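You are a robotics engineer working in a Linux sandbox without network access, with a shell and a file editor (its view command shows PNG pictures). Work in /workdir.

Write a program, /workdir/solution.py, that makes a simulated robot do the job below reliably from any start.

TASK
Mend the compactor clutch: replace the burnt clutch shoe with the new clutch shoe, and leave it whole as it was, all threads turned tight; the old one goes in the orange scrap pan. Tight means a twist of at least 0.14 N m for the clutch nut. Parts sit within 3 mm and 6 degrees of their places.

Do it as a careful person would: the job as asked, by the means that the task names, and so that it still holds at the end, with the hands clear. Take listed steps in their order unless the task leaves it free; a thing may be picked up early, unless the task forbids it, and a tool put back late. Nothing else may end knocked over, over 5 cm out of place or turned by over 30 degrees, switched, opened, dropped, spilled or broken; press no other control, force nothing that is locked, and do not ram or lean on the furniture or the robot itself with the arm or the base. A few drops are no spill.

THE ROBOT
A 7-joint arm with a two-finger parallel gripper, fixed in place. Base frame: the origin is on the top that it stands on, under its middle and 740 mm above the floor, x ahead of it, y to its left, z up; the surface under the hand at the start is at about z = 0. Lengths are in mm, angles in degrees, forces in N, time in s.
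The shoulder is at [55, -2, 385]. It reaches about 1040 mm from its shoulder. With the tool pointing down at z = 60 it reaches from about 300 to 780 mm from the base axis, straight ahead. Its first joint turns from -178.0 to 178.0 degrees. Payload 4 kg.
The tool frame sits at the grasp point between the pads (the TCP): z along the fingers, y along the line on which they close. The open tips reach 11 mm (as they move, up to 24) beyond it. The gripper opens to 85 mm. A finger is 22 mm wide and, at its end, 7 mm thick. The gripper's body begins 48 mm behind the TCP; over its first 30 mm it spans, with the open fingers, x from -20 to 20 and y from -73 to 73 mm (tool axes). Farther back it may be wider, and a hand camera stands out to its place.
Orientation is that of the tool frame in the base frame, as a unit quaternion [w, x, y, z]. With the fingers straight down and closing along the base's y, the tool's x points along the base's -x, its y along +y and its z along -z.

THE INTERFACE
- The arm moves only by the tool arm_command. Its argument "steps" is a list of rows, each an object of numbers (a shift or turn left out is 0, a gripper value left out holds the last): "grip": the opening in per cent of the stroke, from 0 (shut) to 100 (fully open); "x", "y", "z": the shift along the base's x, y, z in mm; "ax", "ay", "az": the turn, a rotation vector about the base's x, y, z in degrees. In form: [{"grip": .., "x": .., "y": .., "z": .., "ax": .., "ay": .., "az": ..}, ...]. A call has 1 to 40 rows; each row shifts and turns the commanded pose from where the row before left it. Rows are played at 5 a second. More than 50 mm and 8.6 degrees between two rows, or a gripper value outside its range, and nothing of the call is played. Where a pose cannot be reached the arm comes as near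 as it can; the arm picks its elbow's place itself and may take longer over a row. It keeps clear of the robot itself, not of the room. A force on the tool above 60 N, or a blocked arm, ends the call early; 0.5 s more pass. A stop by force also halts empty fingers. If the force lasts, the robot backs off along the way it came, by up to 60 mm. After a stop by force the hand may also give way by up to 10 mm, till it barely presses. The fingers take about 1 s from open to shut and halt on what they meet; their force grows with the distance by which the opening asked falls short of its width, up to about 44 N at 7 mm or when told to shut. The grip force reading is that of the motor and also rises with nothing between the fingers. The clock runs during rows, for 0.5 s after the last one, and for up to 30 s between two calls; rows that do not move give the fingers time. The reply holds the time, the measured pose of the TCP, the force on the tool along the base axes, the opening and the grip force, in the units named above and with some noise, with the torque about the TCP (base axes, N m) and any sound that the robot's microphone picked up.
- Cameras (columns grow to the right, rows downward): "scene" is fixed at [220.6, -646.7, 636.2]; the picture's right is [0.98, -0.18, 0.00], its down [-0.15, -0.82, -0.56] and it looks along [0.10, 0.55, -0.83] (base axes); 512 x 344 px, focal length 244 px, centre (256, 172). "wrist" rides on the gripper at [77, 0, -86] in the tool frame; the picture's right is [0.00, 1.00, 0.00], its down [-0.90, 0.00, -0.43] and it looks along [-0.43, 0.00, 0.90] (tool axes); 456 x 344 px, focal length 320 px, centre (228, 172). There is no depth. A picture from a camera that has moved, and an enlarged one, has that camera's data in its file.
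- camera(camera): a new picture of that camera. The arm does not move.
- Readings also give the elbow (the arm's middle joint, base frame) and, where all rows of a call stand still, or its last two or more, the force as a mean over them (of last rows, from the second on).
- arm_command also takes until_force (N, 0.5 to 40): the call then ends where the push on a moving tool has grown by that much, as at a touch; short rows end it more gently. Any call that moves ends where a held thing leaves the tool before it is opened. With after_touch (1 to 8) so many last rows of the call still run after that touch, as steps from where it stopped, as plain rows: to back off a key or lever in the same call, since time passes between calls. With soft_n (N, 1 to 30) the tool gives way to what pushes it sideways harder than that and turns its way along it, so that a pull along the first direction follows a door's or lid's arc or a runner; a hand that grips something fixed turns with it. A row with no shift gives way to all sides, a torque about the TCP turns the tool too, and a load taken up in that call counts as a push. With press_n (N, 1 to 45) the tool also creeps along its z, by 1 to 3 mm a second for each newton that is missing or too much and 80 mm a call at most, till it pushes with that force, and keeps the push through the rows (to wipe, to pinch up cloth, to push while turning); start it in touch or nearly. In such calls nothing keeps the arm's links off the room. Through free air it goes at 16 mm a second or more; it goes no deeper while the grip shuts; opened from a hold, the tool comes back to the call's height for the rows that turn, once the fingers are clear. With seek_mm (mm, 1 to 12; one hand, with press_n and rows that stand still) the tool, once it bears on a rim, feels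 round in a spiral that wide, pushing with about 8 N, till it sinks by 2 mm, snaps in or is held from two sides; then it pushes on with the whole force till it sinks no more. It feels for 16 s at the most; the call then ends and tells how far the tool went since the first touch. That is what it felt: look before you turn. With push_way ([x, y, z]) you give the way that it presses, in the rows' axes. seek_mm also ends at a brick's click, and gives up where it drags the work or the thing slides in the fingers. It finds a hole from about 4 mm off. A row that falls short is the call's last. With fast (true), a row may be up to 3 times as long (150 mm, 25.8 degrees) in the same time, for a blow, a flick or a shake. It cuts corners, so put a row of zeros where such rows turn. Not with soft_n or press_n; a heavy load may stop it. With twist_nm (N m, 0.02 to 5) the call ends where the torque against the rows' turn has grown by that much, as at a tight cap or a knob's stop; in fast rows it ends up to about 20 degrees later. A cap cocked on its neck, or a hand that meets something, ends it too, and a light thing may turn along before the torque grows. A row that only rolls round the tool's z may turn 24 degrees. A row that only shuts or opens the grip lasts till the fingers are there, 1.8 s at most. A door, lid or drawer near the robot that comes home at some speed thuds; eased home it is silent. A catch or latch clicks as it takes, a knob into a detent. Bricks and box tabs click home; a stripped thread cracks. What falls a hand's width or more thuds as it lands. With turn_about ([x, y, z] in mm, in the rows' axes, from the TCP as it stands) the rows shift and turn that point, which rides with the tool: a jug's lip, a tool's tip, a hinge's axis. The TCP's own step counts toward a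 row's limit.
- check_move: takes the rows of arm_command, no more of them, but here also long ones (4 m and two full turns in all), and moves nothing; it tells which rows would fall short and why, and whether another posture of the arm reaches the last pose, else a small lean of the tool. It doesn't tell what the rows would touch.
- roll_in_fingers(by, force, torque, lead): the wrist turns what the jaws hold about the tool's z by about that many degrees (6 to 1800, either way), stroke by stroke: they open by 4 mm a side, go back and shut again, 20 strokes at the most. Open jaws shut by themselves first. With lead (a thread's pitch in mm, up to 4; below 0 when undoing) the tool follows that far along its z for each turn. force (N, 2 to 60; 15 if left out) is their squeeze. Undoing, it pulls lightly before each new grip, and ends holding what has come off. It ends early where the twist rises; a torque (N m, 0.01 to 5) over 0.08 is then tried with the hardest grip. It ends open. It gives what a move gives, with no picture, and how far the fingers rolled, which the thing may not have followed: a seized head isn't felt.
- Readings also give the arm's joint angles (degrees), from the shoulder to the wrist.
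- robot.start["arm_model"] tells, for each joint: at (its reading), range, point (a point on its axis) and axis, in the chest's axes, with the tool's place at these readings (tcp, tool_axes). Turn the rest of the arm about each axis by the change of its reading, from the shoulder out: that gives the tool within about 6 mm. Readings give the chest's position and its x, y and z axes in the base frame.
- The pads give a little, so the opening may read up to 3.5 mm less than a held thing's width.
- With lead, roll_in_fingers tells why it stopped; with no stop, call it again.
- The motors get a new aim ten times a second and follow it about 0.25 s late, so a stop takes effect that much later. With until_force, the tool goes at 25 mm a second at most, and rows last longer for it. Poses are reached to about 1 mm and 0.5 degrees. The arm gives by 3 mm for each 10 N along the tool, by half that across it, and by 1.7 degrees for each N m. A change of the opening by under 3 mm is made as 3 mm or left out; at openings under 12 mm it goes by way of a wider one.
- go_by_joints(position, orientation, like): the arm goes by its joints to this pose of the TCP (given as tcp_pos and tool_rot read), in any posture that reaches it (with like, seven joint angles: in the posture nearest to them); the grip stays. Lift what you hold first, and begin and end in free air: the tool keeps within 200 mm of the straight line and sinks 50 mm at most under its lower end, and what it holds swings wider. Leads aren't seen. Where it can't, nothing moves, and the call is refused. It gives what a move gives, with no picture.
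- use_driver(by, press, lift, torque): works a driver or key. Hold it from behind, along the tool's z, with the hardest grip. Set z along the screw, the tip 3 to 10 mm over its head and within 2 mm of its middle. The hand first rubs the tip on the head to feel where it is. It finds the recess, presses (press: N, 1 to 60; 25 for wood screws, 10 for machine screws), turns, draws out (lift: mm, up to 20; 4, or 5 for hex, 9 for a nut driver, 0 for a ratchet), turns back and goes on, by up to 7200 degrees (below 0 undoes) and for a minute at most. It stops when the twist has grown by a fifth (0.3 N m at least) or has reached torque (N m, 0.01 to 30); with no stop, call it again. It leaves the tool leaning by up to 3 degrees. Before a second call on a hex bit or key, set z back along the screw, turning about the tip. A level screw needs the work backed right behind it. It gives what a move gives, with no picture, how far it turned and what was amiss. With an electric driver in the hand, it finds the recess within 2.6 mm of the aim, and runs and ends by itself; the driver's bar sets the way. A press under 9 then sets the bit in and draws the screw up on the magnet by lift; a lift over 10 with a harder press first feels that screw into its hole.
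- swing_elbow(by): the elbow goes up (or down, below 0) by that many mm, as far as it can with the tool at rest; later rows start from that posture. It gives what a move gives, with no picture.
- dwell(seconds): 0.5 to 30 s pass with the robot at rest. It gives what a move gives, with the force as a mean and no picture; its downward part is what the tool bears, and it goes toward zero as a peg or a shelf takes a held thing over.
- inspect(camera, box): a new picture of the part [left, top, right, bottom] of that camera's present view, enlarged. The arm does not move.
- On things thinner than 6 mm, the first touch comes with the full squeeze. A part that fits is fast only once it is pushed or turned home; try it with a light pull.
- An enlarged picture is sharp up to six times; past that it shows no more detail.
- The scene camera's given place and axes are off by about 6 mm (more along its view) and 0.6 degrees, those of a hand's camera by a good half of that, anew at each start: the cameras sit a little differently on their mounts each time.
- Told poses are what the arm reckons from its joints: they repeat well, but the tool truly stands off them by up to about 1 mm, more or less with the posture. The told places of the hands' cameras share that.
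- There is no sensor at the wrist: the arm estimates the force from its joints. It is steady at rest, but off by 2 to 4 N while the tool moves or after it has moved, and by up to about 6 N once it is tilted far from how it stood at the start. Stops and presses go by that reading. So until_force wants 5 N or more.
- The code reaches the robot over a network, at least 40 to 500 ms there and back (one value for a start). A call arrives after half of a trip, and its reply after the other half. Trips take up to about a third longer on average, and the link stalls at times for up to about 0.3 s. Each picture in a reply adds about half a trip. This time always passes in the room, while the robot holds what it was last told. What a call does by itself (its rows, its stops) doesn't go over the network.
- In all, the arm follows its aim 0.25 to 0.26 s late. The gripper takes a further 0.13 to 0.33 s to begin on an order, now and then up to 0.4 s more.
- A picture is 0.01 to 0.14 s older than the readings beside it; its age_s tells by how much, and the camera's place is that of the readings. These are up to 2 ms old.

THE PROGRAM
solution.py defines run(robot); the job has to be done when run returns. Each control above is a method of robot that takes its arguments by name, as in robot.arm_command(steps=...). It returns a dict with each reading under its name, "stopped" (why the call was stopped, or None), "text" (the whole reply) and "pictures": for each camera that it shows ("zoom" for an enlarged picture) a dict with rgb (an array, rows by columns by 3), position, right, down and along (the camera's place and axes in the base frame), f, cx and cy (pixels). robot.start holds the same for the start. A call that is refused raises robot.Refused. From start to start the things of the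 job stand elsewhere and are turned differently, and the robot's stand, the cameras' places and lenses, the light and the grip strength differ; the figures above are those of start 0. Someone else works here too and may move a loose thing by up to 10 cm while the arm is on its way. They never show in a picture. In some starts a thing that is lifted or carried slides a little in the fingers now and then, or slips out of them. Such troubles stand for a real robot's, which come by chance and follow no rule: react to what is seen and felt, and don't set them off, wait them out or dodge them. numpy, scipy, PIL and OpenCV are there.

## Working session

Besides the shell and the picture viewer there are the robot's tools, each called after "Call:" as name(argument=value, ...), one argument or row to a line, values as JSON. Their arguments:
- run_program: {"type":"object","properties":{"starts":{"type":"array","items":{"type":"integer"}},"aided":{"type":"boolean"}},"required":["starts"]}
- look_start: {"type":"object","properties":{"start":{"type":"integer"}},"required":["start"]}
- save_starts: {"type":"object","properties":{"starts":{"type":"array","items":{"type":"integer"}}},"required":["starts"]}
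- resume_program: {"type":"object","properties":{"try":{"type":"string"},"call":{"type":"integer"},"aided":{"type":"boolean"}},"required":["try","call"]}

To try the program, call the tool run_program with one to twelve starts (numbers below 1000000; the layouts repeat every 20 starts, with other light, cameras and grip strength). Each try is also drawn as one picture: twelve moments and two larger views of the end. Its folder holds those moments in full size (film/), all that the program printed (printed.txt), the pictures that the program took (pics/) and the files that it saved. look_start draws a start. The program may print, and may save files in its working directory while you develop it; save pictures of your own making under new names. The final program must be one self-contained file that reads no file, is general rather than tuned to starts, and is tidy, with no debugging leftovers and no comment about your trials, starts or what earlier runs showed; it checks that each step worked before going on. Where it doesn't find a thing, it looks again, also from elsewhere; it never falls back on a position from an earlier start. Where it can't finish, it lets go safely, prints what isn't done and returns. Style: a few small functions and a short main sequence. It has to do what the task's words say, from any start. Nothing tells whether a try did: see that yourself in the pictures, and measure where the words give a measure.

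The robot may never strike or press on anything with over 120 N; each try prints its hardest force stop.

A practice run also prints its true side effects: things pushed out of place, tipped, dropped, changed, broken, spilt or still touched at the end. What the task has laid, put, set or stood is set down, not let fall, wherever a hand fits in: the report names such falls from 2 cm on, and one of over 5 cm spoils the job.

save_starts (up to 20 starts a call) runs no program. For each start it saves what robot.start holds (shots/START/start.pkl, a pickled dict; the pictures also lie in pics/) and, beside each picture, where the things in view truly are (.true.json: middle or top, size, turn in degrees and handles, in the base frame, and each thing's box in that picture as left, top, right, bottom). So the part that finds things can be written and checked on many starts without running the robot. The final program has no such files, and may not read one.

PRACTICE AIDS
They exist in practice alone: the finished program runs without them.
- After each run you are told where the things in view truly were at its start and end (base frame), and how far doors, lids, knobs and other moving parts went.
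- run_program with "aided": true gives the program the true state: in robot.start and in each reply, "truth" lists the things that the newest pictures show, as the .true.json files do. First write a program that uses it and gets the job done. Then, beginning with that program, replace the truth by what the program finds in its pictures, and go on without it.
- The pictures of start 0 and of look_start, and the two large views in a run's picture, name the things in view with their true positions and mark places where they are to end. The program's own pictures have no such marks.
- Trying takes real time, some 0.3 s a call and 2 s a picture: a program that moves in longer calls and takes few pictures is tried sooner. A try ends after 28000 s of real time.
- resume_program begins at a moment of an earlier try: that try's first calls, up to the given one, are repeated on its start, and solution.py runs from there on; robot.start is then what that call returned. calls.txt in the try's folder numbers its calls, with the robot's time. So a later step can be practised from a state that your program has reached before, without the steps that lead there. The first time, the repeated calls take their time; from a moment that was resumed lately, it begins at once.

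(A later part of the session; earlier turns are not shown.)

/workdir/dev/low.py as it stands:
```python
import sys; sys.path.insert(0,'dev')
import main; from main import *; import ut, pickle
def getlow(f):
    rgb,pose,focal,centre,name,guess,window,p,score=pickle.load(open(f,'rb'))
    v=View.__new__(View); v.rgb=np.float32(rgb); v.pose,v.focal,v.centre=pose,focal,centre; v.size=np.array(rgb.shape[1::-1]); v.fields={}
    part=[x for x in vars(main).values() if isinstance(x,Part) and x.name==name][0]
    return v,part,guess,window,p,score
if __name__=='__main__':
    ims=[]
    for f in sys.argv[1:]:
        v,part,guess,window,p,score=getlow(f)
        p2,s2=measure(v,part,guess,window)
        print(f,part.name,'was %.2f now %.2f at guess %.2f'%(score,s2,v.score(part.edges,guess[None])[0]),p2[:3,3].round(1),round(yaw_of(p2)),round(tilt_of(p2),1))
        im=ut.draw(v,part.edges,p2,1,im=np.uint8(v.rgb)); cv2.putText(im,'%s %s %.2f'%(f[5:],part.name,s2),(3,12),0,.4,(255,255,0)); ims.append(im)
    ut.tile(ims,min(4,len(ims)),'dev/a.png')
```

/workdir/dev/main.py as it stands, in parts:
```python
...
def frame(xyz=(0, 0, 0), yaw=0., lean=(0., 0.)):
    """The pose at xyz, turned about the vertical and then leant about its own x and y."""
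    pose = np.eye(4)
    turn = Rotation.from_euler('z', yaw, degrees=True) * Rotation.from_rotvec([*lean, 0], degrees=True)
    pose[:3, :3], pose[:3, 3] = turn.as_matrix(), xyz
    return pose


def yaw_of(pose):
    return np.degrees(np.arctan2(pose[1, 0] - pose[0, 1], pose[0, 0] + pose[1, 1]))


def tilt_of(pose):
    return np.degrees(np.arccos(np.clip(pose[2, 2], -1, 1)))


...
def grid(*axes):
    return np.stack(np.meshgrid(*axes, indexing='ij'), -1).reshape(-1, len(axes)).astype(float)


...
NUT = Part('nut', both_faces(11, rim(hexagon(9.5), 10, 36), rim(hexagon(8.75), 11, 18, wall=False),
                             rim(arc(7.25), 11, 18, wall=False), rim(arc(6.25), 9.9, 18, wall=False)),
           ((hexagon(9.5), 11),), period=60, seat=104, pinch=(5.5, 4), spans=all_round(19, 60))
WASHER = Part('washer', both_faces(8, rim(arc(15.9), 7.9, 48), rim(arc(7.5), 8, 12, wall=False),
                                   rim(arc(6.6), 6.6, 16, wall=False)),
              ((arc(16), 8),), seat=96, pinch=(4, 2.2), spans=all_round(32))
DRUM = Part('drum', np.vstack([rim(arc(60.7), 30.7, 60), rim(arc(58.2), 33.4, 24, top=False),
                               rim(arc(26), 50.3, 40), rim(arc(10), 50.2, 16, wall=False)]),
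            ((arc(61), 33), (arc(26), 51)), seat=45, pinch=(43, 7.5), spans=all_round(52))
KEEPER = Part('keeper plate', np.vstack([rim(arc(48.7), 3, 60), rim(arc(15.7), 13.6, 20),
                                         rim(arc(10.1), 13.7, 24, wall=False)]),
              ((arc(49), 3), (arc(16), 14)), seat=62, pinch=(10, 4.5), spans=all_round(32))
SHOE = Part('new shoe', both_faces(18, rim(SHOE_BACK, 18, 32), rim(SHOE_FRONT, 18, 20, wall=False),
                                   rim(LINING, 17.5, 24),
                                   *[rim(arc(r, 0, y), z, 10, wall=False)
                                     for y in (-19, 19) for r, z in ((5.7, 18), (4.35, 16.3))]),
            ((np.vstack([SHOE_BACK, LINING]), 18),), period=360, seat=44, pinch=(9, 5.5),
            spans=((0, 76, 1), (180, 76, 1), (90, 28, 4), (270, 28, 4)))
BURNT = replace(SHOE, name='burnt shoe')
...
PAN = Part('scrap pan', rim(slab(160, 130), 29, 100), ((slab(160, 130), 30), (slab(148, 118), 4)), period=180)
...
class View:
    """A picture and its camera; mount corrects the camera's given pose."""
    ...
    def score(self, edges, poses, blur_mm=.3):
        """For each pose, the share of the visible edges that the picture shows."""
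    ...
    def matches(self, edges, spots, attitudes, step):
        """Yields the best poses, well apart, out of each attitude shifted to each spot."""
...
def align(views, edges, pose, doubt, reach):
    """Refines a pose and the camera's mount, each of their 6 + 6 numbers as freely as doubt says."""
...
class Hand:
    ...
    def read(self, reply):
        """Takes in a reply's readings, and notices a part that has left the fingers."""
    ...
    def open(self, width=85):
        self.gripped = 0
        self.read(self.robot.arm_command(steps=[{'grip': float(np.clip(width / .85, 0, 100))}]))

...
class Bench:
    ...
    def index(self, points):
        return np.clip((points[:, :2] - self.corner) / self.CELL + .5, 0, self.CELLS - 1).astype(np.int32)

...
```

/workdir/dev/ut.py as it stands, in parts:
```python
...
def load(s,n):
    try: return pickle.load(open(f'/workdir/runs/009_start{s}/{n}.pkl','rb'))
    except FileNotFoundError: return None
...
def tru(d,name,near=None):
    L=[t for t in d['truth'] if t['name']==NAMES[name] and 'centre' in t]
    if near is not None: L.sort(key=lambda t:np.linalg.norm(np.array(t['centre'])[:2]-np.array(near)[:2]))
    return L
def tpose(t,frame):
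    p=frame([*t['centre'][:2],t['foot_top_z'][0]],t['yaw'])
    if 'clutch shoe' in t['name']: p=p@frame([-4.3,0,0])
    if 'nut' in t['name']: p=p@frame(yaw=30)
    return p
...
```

View /workdir/dev/a.png

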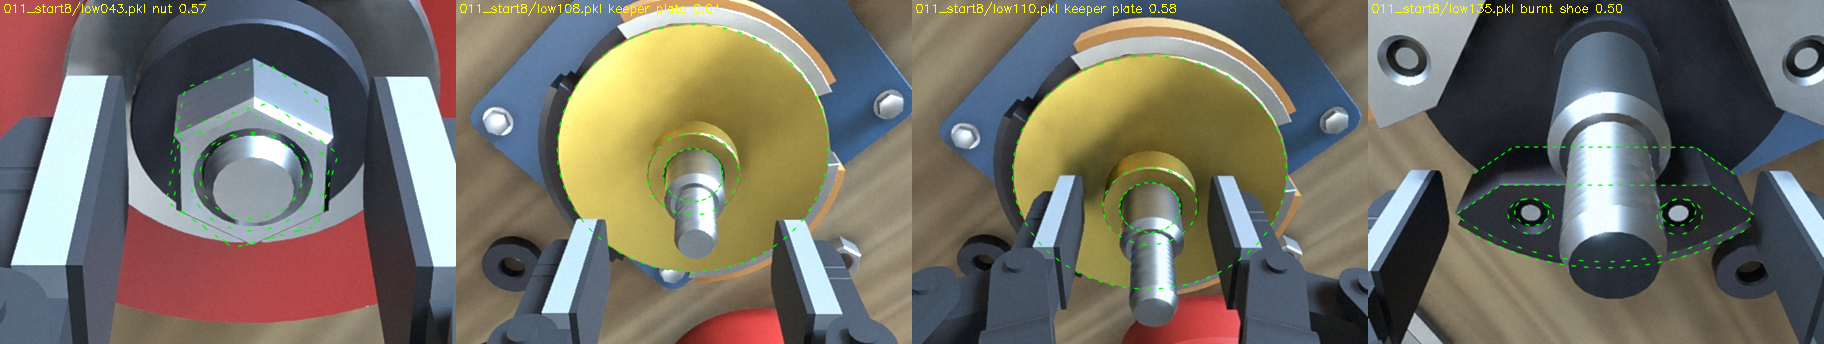

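```bash
cd /workdir; cat > dev/ed.py <<'E'
class Ed:
    def __init__(e,f='/workdir/dev/main.py'): e.f=f; e.s=open(f).read()
    def rep(e,a,b):
        assert e.s.count(a)==1,(e.s.count(a),a); e.s=e.s.replace(a,b)
    def span(e,a,b,new):
        assert e.s.count(a)==1,(e.s.count(a),a); i=e.s.index(a); j=e.s.index(b,i+1); e.s=e.s[:i]+new+e.s[j:]
    def save(e): open(e.f,'w').write(e.s)
E
python - <<'E'
import sys; sys.path.insert(0,'dev')
from ed import Ed
e=Ed()
e.span("def measure(view","def freshness",'''def around(pose, shifts, turns):
    """Spots near a pose, and its attitude turned about the vertical."""
    return pose[:3, 3] + shifts, [frame(yaw=turn) @ frame(-pose[:3, 3]) @ pose for turn in turns]


def measure(view, part, guess, window):
    """The pose of a part that lies within window of a guess, and how well the picture shows it."""
    step = max(.8, part.radius / 30, window / 8)
    turn, spin = 60 * step / part.radius, bool(part.period)
    wide = np.arange(-window, window + .1, step)
    rough = view.matches(part.edges, *around(guess, grid(wide, wide, [0]), np.arange(-30, 30, turn) if spin else [0]), step)
    near = step * np.linspace(-1, 1, 5)
    turns = turn * np.linspace(-2, 2, 9) if spin else [0]
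    pose = next(view.matches(part.edges, *around(next(rough), grid(near, near, [0]), turns), step / 2))
    level, leaning = (align([view], part.edges, pose, (3, 3, 3, lean, lean, 3 * spin), step / 1.5)[0] for lean in (0, 4))
    scores = view.score(part.edges, np.array([level, leaning]))
    tipped = tilt_of(inv(guess) @ leaning) > 3 and scores[1] > scores[0]
    return (leaning, scores[1]) if tipped else (level, scores[0])


''')
e.save()
E
cat > dev/t6.py <<'E'
import sys; sys.path.insert(0,'dev')
from main import *; import ut, time, pickle
from ut import load,S,tru,tpose
M=pickle.load(open('dev/mount2.pkl','rb'))
P=dict(nut=NUT,washer=WASHER,keeper=KEEPER,drum=DRUM,shoe=SHOE,burnt=BURNT,pan=PAN)
cases=[(n,f+'_'+k) for n,f in [('nut','nut'),('washer','washer'),('keeper','plate'),('drum','drum')] for k in ('on','held','held2','at','hover')]+[('shoe','shoe_'+k) for k in ('hover','at','held')]+[('burnt','burnt_hover'),('burnt','burnt_held'),('pan','pan160'),('pan','pan70')]
if len(sys.argv)>1: cases=[c for c in cases if c[0] in sys.argv[1:]]
rng=np.random.default_rng(0)
for name,f in cases:
    R=[];Q=[];t0=time.time()
    for s in S:
        d=load(s,f)
        if d is None: continue
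        t=tru(d,name,d['tcp'])
        if not t or (name!='pan' and np.linalg.norm(np.array(t[0]['centre'][:2])-d['tcp'][:2])>10): continue
        p0=tpose(t[0],frame); p0[:2,3]+=M[s][1][:2,3]-tru(load(s,'cal0'),'drum')[0]['centre'][:2]
        v=View(d['pic'],M[s][0]); part=P[name]; out=[]
        for k in range(5):
            g=p0@frame([*rng.uniform(-3,3,2),rng.uniform(-1,6) if 'held' in f else rng.uniform(-2,2)],rng.uniform(-20,20)*bool(part.period))
            out.append(measure(v,part,g,8 if 'held' in f else 6))
        ref=max(out,key=lambda o:o[1])[0]
        for p,sc in out:
            e=(p-ref)[:3,3]; R.append([norm(e[:2]),abs(e[2]),tilt_of(p),abs((yaw_of(p)-yaw_of(ref)+30)%60-30)]); Q.append(sc)
    print('%-7s %-13s'%(name,f),len(R),'max xy,z,tilt,yaw',np.max(R,0),'bad',int((np.array(R)[:,0]>.6).sum()),'score %.2f'%min(Q),'%.2fs'%((time.time()-t0)/len(R)))
E
python dev/low.py runs/011_start8/low043.pkl; python dev/t6.py
```

```text
runs/011_start8/low043.pkl nut was 0.57 now 0.75 at guess 0.76 [449.4 241.4 104. ] 30 0.0
nut     nut_on        35 max xy,z,tilt,yaw [0.27 0.52 0.   0.49] bad 0 score 0.88 0.08s
nut     nut_held      35 max xy,z,tilt,yaw [0.59 0.82 0.   3.79] bad 0 score 0.69 0.10s
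nut     nut_held2     35 max xy,z,tilt,yaw [0.62 0.8  0.   5.64] bad 1 score 0.77 0.09s
nut     nut_at        35 max xy,z,tilt,yaw [0.32 0.46 0.   0.73] bad 0 score 0.92 0.08s
nut     nut_hover     35 max xy,z,tilt,yaw [0.27 0.51 0.   0.48] bad 0 score 0.88 0.08s
washer  washer_on     35 max xy,z,tilt,yaw [0.17 0.31 0.   0.  ] bad 0 score 0.68 0.06s
washer  washer_held   35 max xy,z,tilt,yaw [0.34 0.53 0.   0.  ] bad 0 score 0.83 0.07s
washer  washer_held2  35 max xy,z,tilt,yaw [0.5  0.64 0.   0.  ] bad 0 score 0.68 0.07s
washer  washer_at     35 max xy,z,tilt,yaw [0.31 0.38 0.   0.  ] bad 0 score 0.80 0.06s
washer  washer_hover  35 max xy,z,tilt,yaw [0.16 0.27 0.   0.  ] bad 0 score 0.86 0.06s
keeper  plate_on      35 max xy,z,tilt,yaw [0.22 0.31 0.   0.  ] bad 0 score 0.74 0.04s
keeper  plate_held    35 max xy,z,tilt,yaw [0.67 0.61 0.   0.  ] bad 1 score 0.72 0.04s
keeper  plate_held2   35 max xy,z,tilt,yaw [0.58 0.54 0.   0.  ] bad 0 score 0.72 0.04s
keeper  plate_at      35 max xy,z,tilt,yaw [0.26 0.23 0.   0.  ] bad 0 score 0.69 0.04s
keeper  plate_hover   35 max xy,z,tilt,yaw [0.63 0.71 0.   0.  ] bad 1 score 0.76 0.04s
drum    drum_on       35 max xy,z,tilt,yaw [0.05 0.11 0.   0.  ] bad 0 score 0.87 0.04s
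drum    drum_held     35 max xy,z,tilt,yaw [3.94 3.69 0.   0.  ] bad 9 score 0.51 0.04s
drum    drum_held2    35 max xy,z,tilt,yaw [3.21 3.17 0.   0.  ] bad 14 score 0.53 0.04s
drum    drum_at       35 max xy,z,tilt,yaw [0.04 0.06 0.   0.  ] bad 0 score 0.82 0.04s
drum    drum_hover    35 max xy,z,tilt,yaw [0.04 0.08 0.   0.  ] bad 0 score 0.84 0.04s
shoe    shoe_hover    30 max xy,z,tilt,yaw [0.06 0.11 0.   0.01] bad 0 score 0.92 0.07s
shoe    shoe_at       30 max xy,z,tilt,yaw [0.08 0.09 0.   0.01] bad 0 score 0.88 0.06s
shoe    shoe_held     30 max xy,z,tilt,yaw [0.19 0.27 0.   0.14] bad 0 score 0.87 0.07s
burnt   burnt_hover   35 max xy,z,tilt,yaw [0.1  0.17 0.   0.02] bad 0 score 0.66 0.06s
burnt   burnt_held    35 max xy,z,tilt,yaw [1.96 2.8  0.   1.26] bad 3 score 0.57 0.08s
pan     pan160        35 max xy,z,tilt,yaw [2.4  1.83 3.52 1.57] bad 5 score 0.92 0.04s
pan     pan70         35 max xy,z,tilt,yaw [4.51 2.2  0.   1.94] bad 20 score 0.42 0.05s
```

```bash
cd /workdir; wc -l dev/main.py dev/spy.py; sed -n 1,420p dev/main.py
```

```text
  870 dev/main.py
   72 dev/spy.py
  942 total
"""Replaces the burnt shoe of a compactor clutch.

Every part is found by laying a model of its edges on the pictures. The nut, washer, drum and
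keeper plate are parked on free wood, the shoes are exchanged, and the stack is built up again.
Poses are 4x4 matrices in the base frame; lengths are in mm and angles in degrees.
"""
from dataclasses import dataclass, replace
from itertools import islice, product

import cv2
import numpy as np
from numpy.linalg import inv, norm
from scipy.spatial.transform import Rotation

ARM_AXIS = np.array([60., 0.])      # where the first joint stands
DOWN = np.diag([1., -1., -1., 1.])  # turns an upright frame into a tool that points down
CLEAR = 130                         # a height above the tip of the shaft
OVERVIEW = 400                      # a height above the leaflet
PIN_CIRCLE = 38.7                   # from the shaft to the line of a shoe's two pins
PITCH, THREAD_START = 1.75, 115     # of the nut's thread
TIGHT = .3                          # N m
FOUND, STILL_THERE = .55, .42       # share of a model's edges that a picture has to show
TRIES = 8


class Lost(Exception):
    """A thing is not where it was thought to be: the given one, or else the one being handled."""

    def __init__(self, why, thing=None):
        super().__init__(why)
        self.thing = thing


class Stuck(Exception):
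    """The job cannot be finished."""


# ---------------------------------------------------------------- poses

def frame(xyz=(0, 0, 0), yaw=0., lean=(0., 0.)):
    """The pose at xyz, turned about the vertical and then leant about its own x and y."""
    pose = np.eye(4)
    turn = Rotation.from_euler('z', yaw, degrees=True) * Rotation.from_rotvec([*lean, 0], degrees=True)
    pose[:3, :3], pose[:3, 3] = turn.as_matrix(), xyz
    return pose


def yaw_of(pose):
    return np.degrees(np.arctan2(pose[1, 0] - pose[0, 1], pose[0, 0] + pose[1, 1]))


def tilt_of(pose):
    return np.degrees(np.arccos(np.clip(pose[2, 2], -1, 1)))


def nudge(x):
    """The pose of a small shift x[:3] and turn x[3:6]."""
    pose = np.eye(4)
    pose[:3, :3], pose[:3, 3] = Rotation.from_rotvec(x[3:6], degrees=True).as_matrix(), x[:3]
    return pose


def raised(pose, height):
    return frame((0, 0, height)) @ pose


def place(pose, points):
    return np.asarray(points, float) @ pose[:3, :3].T + pose[:3, 3]


def wrap(angle):
    return (angle + 180) % 360 - 180


def azimuth(point):
    return np.degrees(np.arctan2(point[1] - ARM_AXIS[1], point[0] - ARM_AXIS[0]))


def to_polar(tool):
    """A tool pose as azimuth, radius, height, roll of the wrist and two leans."""
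    upright, bearing = tool @ DOWN, azimuth(tool[:, 3])
    lean = Rotation.from_matrix((frame(yaw=-yaw_of(upright)) @ upright)[:3, :3]).as_rotvec(degrees=True)
    return np.r_[bearing, norm(tool[:2, 3] - ARM_AXIS), tool[2, 3], wrap(yaw_of(upright) - bearing), lean[:2]]


def from_polar(bearing, radius, z, roll=0., *lean):
    xyz = place(frame((*ARM_AXIS, z), bearing), (radius, 0, 0))
    return frame(xyz, bearing + roll, lean or (0, 0)) @ DOWN


def above(point, z, roll=0.):
    return frame((*point[:2], z), azimuth(point) + roll) @ DOWN


def grid(*axes):
    return np.stack(np.meshgrid(*axes, indexing='ij'), -1).reshape(-1, len(axes)).astype(float)


# ---------------------------------------------------------------- the things of the job

def arc(radius, x=0., y=0., start=0., end=360., sides=48):
    a = np.radians(np.linspace(start, end, sides + 1))
    return np.c_[x + radius * np.cos(a), y + radius * np.sin(a)]


def hexagon(inradius):
    return arc(inradius / np.cos(np.pi / 6), sides=6)


def slab(length, width, radius=10):
    x, y = length / 2 - radius, width / 2 - radius
    bends = [arc(radius, a * x, b * y, 90 * k, 90 * k + 90, 4)
             for k, (a, b) in enumerate([(1, 1), (-1, 1), (-1, -1), (1, -1)])]
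    return np.vstack(bends + [bends[0][:1]])


def rim(outline, z, count, top=True, wall=True):
    """Points on a level edge: place, tangent and the normals of the faces that show it."""
    sides = np.diff(outline, axis=0)
    run = np.r_[0, np.cumsum(norm(sides, axis=1))]
    at = (np.arange(count) + .5) * run[-1] / count
    k = np.searchsorted(run, at) - 1
    along = np.c_[sides[k] / np.diff(run)[k, None], np.zeros(count)]
    points = np.c_[outline[k], np.full(count, z)] + along * (at - run[k])[:, None]
    up = np.tile([0., 0., 1.], (count, 1))
    out = np.cross(along, up)
    return np.stack([points, along, up if top else out, out if wall else up], 1)


def both_faces(height, *rims):
    """The edges of a part whose underside mirrors its top."""
    top = np.vstack(rims)
    bottom = top * [1, 1, -1]
    bottom[:, 0, 2] += height
    return np.vstack([top, bottom])


def moved(edges, pose):
    edges = edges @ pose[:3, :3].T
    edges[:, 0] += pose[:3, 3]
    return edges


@dataclass(frozen=True, eq=False)
class Part:
    """A thing's shape, measured from the middle of its underside."""
    name: str
    edges: np.ndarray
    solids: tuple = ()    # outlines with their heights; later ones replace earlier ones
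    period: int = 0       # the turn after which it looks the same; 0 if it is round
    seat: float = 0       # the height of its underside in the clutch
    pinch: tuple = ()     # the height that the fingers aim at, and how far their tips pass it
    spans: tuple = ()     # ways to take it: turn of the tool, width, offset along its x

    @property
    def radius(self):
        return norm(self.edges[:, 0, :2], axis=1).max()


def all_round(width, step=15):
    return tuple((turn, width, 0) for turn in range(0, 360, step))


SHOE_BACK = np.array([[-.5, 38.2], [-9.8, 25.7], [-9.8, -25.7], [-.5, -38.2]])
SHOE_FRONT = arc(54, -PIN_CIRCLE, 0, -45, 45)
LINING = arc(56.7, -PIN_CIRCLE, 0, -41, 41)
BOLTS = [arc(7, x, y) for x in (-68.5, 68.5) for y in (-58.5, 58.5)]

NUT = Part('nut', both_faces(11, rim(hexagon(9.5), 10, 36), rim(hexagon(8.75), 11, 18, wall=False),
                             rim(arc(7.25), 11, 18, wall=False), rim(arc(6.25), 9.9, 18, wall=False)),
           ((hexagon(9.5), 11),), period=60, seat=104, pinch=(5.5, 4), spans=all_round(19, 60))
WASHER = Part('washer', both_faces(8, rim(arc(15.9), 7.9, 48), rim(arc(7.5), 8, 12, wall=False),
                                   rim(arc(6.6), 6.6, 16, wall=False)),
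              ((arc(16), 8),), seat=96, pinch=(4, 2.2), spans=all_round(32))
DRUM = Part('drum', np.vstack([rim(arc(60.7), 30.7, 60), rim(arc(58.2), 33.4, 24, top=False),
                               rim(arc(26), 50.3, 40), rim(arc(10), 50.2, 16, wall=False)]),
            ((arc(61), 33), (arc(26), 51)), seat=45, pinch=(43, 7.5), spans=all_round(52))
KEEPER = Part('keeper plate', np.vstack([rim(arc(48.7), 3, 60), rim(arc(15.7), 13.6, 20),
                                         rim(arc(10.1), 13.7, 24, wall=False)]),
              ((arc(49), 3), (arc(16), 14)), seat=62, pinch=(10, 4.5), spans=all_round(32))
SHOE = Part('new shoe', both_faces(18, rim(SHOE_BACK, 18, 32), rim(SHOE_FRONT, 18, 20, wall=False),
                                   rim(LINING, 17.5, 24),
                                   *[rim(arc(r, 0, y), z, 10, wall=False)
                                     for y in (-19, 19) for r, z in ((5.7, 18), (4.35, 16.3))]),
            ((np.vstack([SHOE_BACK, LINING]), 18),), period=360, seat=44, pinch=(9, 5.5),
            spans=((0, 76, 1), (180, 76, 1), (90, 28, 4), (270, 28, 4)))
BURNT = replace(SHOE, name='burnt shoe')
SOUND_SHOES = replace(SHOE, name='second shoe'), replace(SHOE, name='third shoe')
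THREE_SHOES = np.vstack([moved(SHOE.edges, frame(yaw=turn) @ frame((PIN_CIRCLE, 0, 0))) for turn in (0, 120, 240)])
PAN = Part('scrap pan', rim(slab(160, 130), 29, 100), ((slab(160, 130), 30), (slab(148, 118), 4)), period=180)
BASE = Part('base', np.vstack([rim(slab(160, 140), 8, 80)] + [rim(bolt, 10, 8) for bolt in BOLTS]),
            ((slab(160, 140), 8), *[(bolt, 16) for bolt in BOLTS], (arc(52), 44), (arc(10), 94), (arc(6), 118)),
            period=180)
WHOLE_STACK = np.vstack([DRUM.edges[:-16], rim(arc(15.9), WASHER.seat - DRUM.seat + 7.9, 24)])


# ---------------------------------------------------------------- pictures

class View:
    """A picture and its camera; mount corrects the camera's given pose."""
    FAINT = .3  # the strength of an edge that is just seen

    def __init__(self, picture, mount=np.zeros(6)):
        self.rgb = picture['rgb'].astype(np.float32)
        self.pose = frame(picture['position'])
        axes = np.transpose([picture['right'], picture['down'], picture['along']])
        self.pose[:3, :3] = Rotation.from_matrix(axes).as_matrix()
        self.pose = self.pose @ nudge(mount)
        self.focal, self.centre = picture['f'], np.array([picture['cx'], picture['cy']]) - .5
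        self.size = np.array(self.rgb.shape[1::-1])
        self.fields = {}

    def pixels(self, points):
        q = place(inv(self.pose), points)
        return self.focal * q[..., :2] / np.maximum(q[..., 2:], 1) + self.centre

    def scale(self, point):
        """Pixels to the millimetre at a point."""
        return self.focal / norm(self.pose[:3, 3] - point)

    def colours(self, points):
        """Log brightness, warmth and greenness at points; NaN outside the picture."""
        r, g, b = cv2.split(np.log(cv2.GaussianBlur(self.rgb, (0, 0), 1) + 4))
        uv = self.pixels(points).round().astype(int)
        u, v = np.clip(uv, 0, self.size - 1).T
        colours = np.dstack([g, r - b, 2 * g - r - b])[v, u]
        colours[((uv < 0) | (uv >= self.size)).any(1)] = np.nan
        return colours

    def strength(self, blur, u, v, nx, ny):
        """How much of an edge with the normal (nx, ny) there is at (u, v); below 0 if one crosses it."""
        blur = round(max(float(blur), .8), 1)
        if blur not in self.fields:
            root = np.sqrt(self.rgb + 8)
            image = blur * cv2.GaussianBlur(root - .4 * root.mean(2, keepdims=True), (0, 0), blur)
            gx, gy = (cv2.Sobel(image, cv2.CV_32F, *way, scale=1 / 8) for way in ((1, 0), (0, 1)))
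            xx, yy, xy = (gx * gx).sum(2), (gy * gy).sum(2), (gx * gy).sum(2)
            self.fields[blur] = np.dstack([xx - yy, 2 * xy]) / np.sqrt(xx + yy + 1e-6)[..., None]
        field = cv2.remap(self.fields[blur], np.float32(u), np.float32(v), cv2.INTER_LINEAR)
        return field[..., 0] * (nx * nx - ny * ny) + field[..., 1] * 2 * nx * ny

    def project(self, edges, poses):
        """For each pose and edge point: its pixel, its normal there and whether it faces the camera."""
        relative, edges = np.float32(inv(self.pose) @ poses), np.float32(edges)
        turn, shift = relative[:, :3, :3], relative[:, :3, 3:]
        q, tangent = turn @ edges[:, 0].T + shift, turn @ edges[:, 1].T
        ray = q[:, :2] / np.maximum(q[:, 2:], 1)
        along = tangent[:, :2] - ray * tangent[:, 2:]
        along /= np.sqrt(along[:, :1] ** 2 + along[:, 1:] ** 2 + 1e-9)
        eye = -(shift * turn).sum(1)
        first, second = (eye @ edges[:, k].T > (edges[:, 0] * edges[:, k]).sum(1) for k in (2, 3))
        u, v = (float(self.focal) * ray[:, k] + float(self.centre[k]) for k in (0, 1))
        return u, v, along[:, 1], -along[:, 0], first | second

    def score(self, edges, poses, blur_mm=.3):
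        """For each pose, the share of the visible edges that the picture shows."""
        blur = blur_mm * self.scale(poses[:, :3, 3].mean(0))
        scores = []
        for some in np.array_split(poses, len(poses) // 500 + 1):
            *where, facing = self.project(edges, some)
            scores.append((np.tanh(self.strength(blur, *where) / self.FAINT) * facing).sum(1) / facing.sum(1))
        return np.concatenate(scores)

    def matches(self, edges, spots, attitudes, step):
        """Yields the best poses, well apart, out of each attitude shifted to each spot."""
        if not len(spots):
            return
        shifts = np.zeros((len(spots), 4, 4))
        shifts[:, :3, 3] = spots
        scores = np.array([self.score(edges, attitude + shifts, .7 * step) for attitude in attitudes])
        best = scores.max(0)
        while best.max() > -1:
            k = best.argmax()
            yield attitudes[scores[:, k].argmax()] + shifts[k]
            best[norm(spots[:, :2] - spots[k, :2], axis=1) < 6 * step] = -1

    def nearest_edges(self, edges, pose, reach_mm):
        """For each edge point: its normal, the pixel of the picture's edge along it, and a weight."""
        reach = max(reach_mm * self.scale(pose[:3, 3]), 1.)
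        u, v, nx, ny, facing = (a.T for a in self.project(edges, pose[None]))
        s = np.linspace(-2.5, 2.5, 21) * reach
        profile = self.strength(min(reach / 2, 2.5), u + s * nx, v + s * ny, nx, ny)
        profile = np.maximum(profile, 0) * np.exp(-.5 * (s / reach) ** 2) + 1e-6
        peak = profile.max(1, keepdims=True)
        vote = (profile / peak) ** 4
        normal, offset = np.c_[nx, ny], vote @ s / vote.sum(1)
        weight = np.tanh(peak / self.FAINT) * facing / reach ** 2
        return normal, np.c_[u, v] + offset[:, None] * normal, weight[:, 0]


def align(views, edges, pose, doubt, reach):
    """Refines a pose and the camera's mount, each of their 6 + 6 numbers as freely as doubt says."""
    doubt = np.r_[doubt, np.zeros(12 - len(doubt))]
    free, x = np.flatnonzero(doubt), np.zeros(12)

    def seen_as(view, x):
        return view.pose @ inv(view.pose @ nudge(x[6:])) @ pose @ nudge(x[:6])

    for window in np.geomspace(reach, .25, 12):
        left, right = np.eye(len(free)), -x[free] / doubt[free]
        for view in views:
            normal, target, weight = view.nearest_edges(edges, seen_as(view, x), window)
            miss, *varied = [((target - view.pixels(place(seen_as(view, x + dx), edges[:, 0]))) * normal).sum(1)
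                             for dx in (0, *.01 * np.diag(doubt)[free])]
            slope = (miss - np.array(varied)) / .01
            weighted = slope * .3 * weight / (1 + weight * miss ** 2)
            left, right = left + weighted @ slope.T, right + weighted @ miss
        x[free] += doubt[free] * np.linalg.solve(left, right)
    return pose @ nudge(x[:6]), x[6:]


def around(pose, shifts, turns):
    """Spots near a pose, and its attitude turned about the vertical."""
    return pose[:3, 3] + shifts, [frame(yaw=turn) @ frame(-pose[:3, 3]) @ pose for turn in turns]


def measure(view, part, guess, window):
    """The pose of a part that lies within window of a guess, and how well the picture shows it."""
    step = max(.8, part.radius / 30, window / 8)
    turn, spin = 60 * step / part.radius, bool(part.period)
    wide = np.arange(-window, window + .1, step)
    rough = view.matches(part.edges, *around(guess, grid(wide, wide, [0]), np.arange(-30, 30, turn) if spin else [0]), step)
    near = step * np.linspace(-1, 1, 5)
    turns = turn * np.linspace(-2, 2, 9) if spin else [0]
    pose = next(view.matches(part.edges, *around(next(rough), grid(near, near, [0]), turns), step / 2))
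    level, leaning = (align([view], part.edges, pose, (3, 3, 3, lean, lean, 3 * spin), step / 1.5)[0] for lean in (0, 4))
    scores = view.score(part.edges, np.array([level, leaning]))
    tipped = tilt_of(inv(guess) @ leaning) > 3 and scores[1] > scores[0]
    return (leaning, scores[1]) if tipped else (level, scores[0])


def freshness(view, pose):
    """Above 0 for a shoe with a bright body and an orange lining, below 0 for a burnt one."""
    lining = np.c_[arc(55.4, -PIN_CIRCLE, 0, -35, 35), np.full(49, 17.3)]
    body = grid([-6, 0, 6], [-10, -5, 0, 5, 10], [18])
    lining, body = (np.nanmedian(view.colours(place(pose, points)), 0) for points in (lining, body))
    return body[0] - np.log(np.median(view.rgb[..., 1]) + 4) + lining[1] - body[1] - .55


# ---------------------------------------------------------------- the hand

def tip_depth(opening):
    """How far the fingertips reach beyond the TCP."""
    return np.interp(opening, (19, 30, 40, 60, 76, 85), (24.5, 23.8, 22.8, 19.3, 14.5, 11))


def hand_points(width, opening):
    """Points on the underside of the fingers, the body and the camera, in the tool frame."""
    sections = (0, 0, 11), (0, 7, 11), (12, 8, 11), (22, 16, 13), (35, 24, 15), (50, 31, 20)
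    fingers = [(a * half, b * (opening / 2 + thick), tip_depth(width) - back)
               for back, thick, half in sections for a in (-1, 0, 1) for b in (-1, 1)]
    body = grid([-20, 0, 20], np.linspace(-73, 73, 9), [-48])
    wrist = np.c_[arc(45, sides=16), np.full(17, -78)]
    return np.vstack([fingers, body, wrist, grid([55, 80, 105], np.linspace(-45, 45, 7), [-68])])


class Hand:
    """The arm with its gripper and cameras."""

    def __init__(self, robot):
        self.robot, self.mount, self.gripped = robot, np.zeros(6), 0
        self.read(robot.start)
        self.first_pose = self.pose
        self.first_views = {name: View(picture) for name, picture in robot.start['pictures'].items()}

    def read(self, reply):
        """Takes in a reply's readings, and notices a part that has left the fingers."""
        self.pose = frame(reply['tcp_pos'])
        self.pose[:3, :3] = Rotation.from_quat(np.roll(reply['tool_rot'], -1)).as_matrix()
        self.width, self.wrist = reply['grip_width'], reply['joint angles'][6]
        if self.gripped and self.width < self.gripped - 5:
            self.gripped = 0
            raise Lost('it slipped out of the fingers')
        return reply['stopped']

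    def rows(self, goals, step, turn):
        """Rows through the goals, on arcs round the arm's axis and within the roll of the wrist."""
        last, poses = to_polar(self.pose), [self.pose]
        last[3] = self.wrist + wrap(last[3] - self.wrist)
        for goal in map(to_polar, goals):
            d = goal - last
            way = norm([np.radians(d[0]) * max(goal[1], last[1]), d[1], d[2]])
            count = int(max(way / step, norm([d[0] + d[3], d[4], d[5]]) / turn)) + 1
            poses += [from_polar(*at) for at in np.linspace(last, goal, count + 1)[1:]]
            last = goal
        steps = [(*(b - a)[:3, 3], *Rotation.from_matrix((b @ inv(a))[:3, :3]).as_rotvec(degrees=True))
                 for a, b in zip(poses, poses[1:])]
        return [dict(zip(('x', 'y', 'z', 'ax', 'ay', 'az'), map(float, row))) for row in steps]

    def move(self, goal, step=40, **options):
        """Goes to a pose; tells whether it got there without a stop."""
        rows = self.rows([goal], step, 8)
        for k in range(0, len(rows), 40):
            if self.read(self.robot.arm_command(steps=rows[k:k + 40], **options)):
                return False
        return norm((self.pose - goal)[:3, 3]) < 5

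    def feel(self, goal, step=5, force=8):
        return self.move(goal, step, until_force=force)

    def route(self, goal, hang):
        """The way up from here and across to above a goal, with hang mm of fingers or load below."""
        low = max(CLEAR + hang, goal[2, 3])
        high = max(low, self.pose[2, 3])
        return [raised(pose, z - pose[2, 3]) for pose, z in ((self.pose, high), (goal, high), (goal, low))]

    def travel(self, goal, hang=25):
        for pose, step in zip(self.route(goal, hang), (10, 40, 30)):
            if norm(pose - self.pose) > 2 or norm((pose - self.pose)[:3, :3]) > .03:
                self.move(pose, step)

    def reaches(self, goal):
        rows = self.rows([*self.route(goal, 25), goal], 150, 30)
        return 'fall short' not in self.robot.check_move(steps=rows[:40])['text']

    def straighten(self):
        """Brings the elbow upright and the wrist to the middle of its range, with the tool at rest."""
        bearing, _, _, roll, _, _ = to_polar(self.pose)
        turn = np.roll(Rotation.from_matrix(self.pose[:3, :3]).as_quat(), 1)
        self.read(self.robot.go_by_joints(position=self.pose[:3, 3].tolist(), orientation=turn.tolist(),
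```

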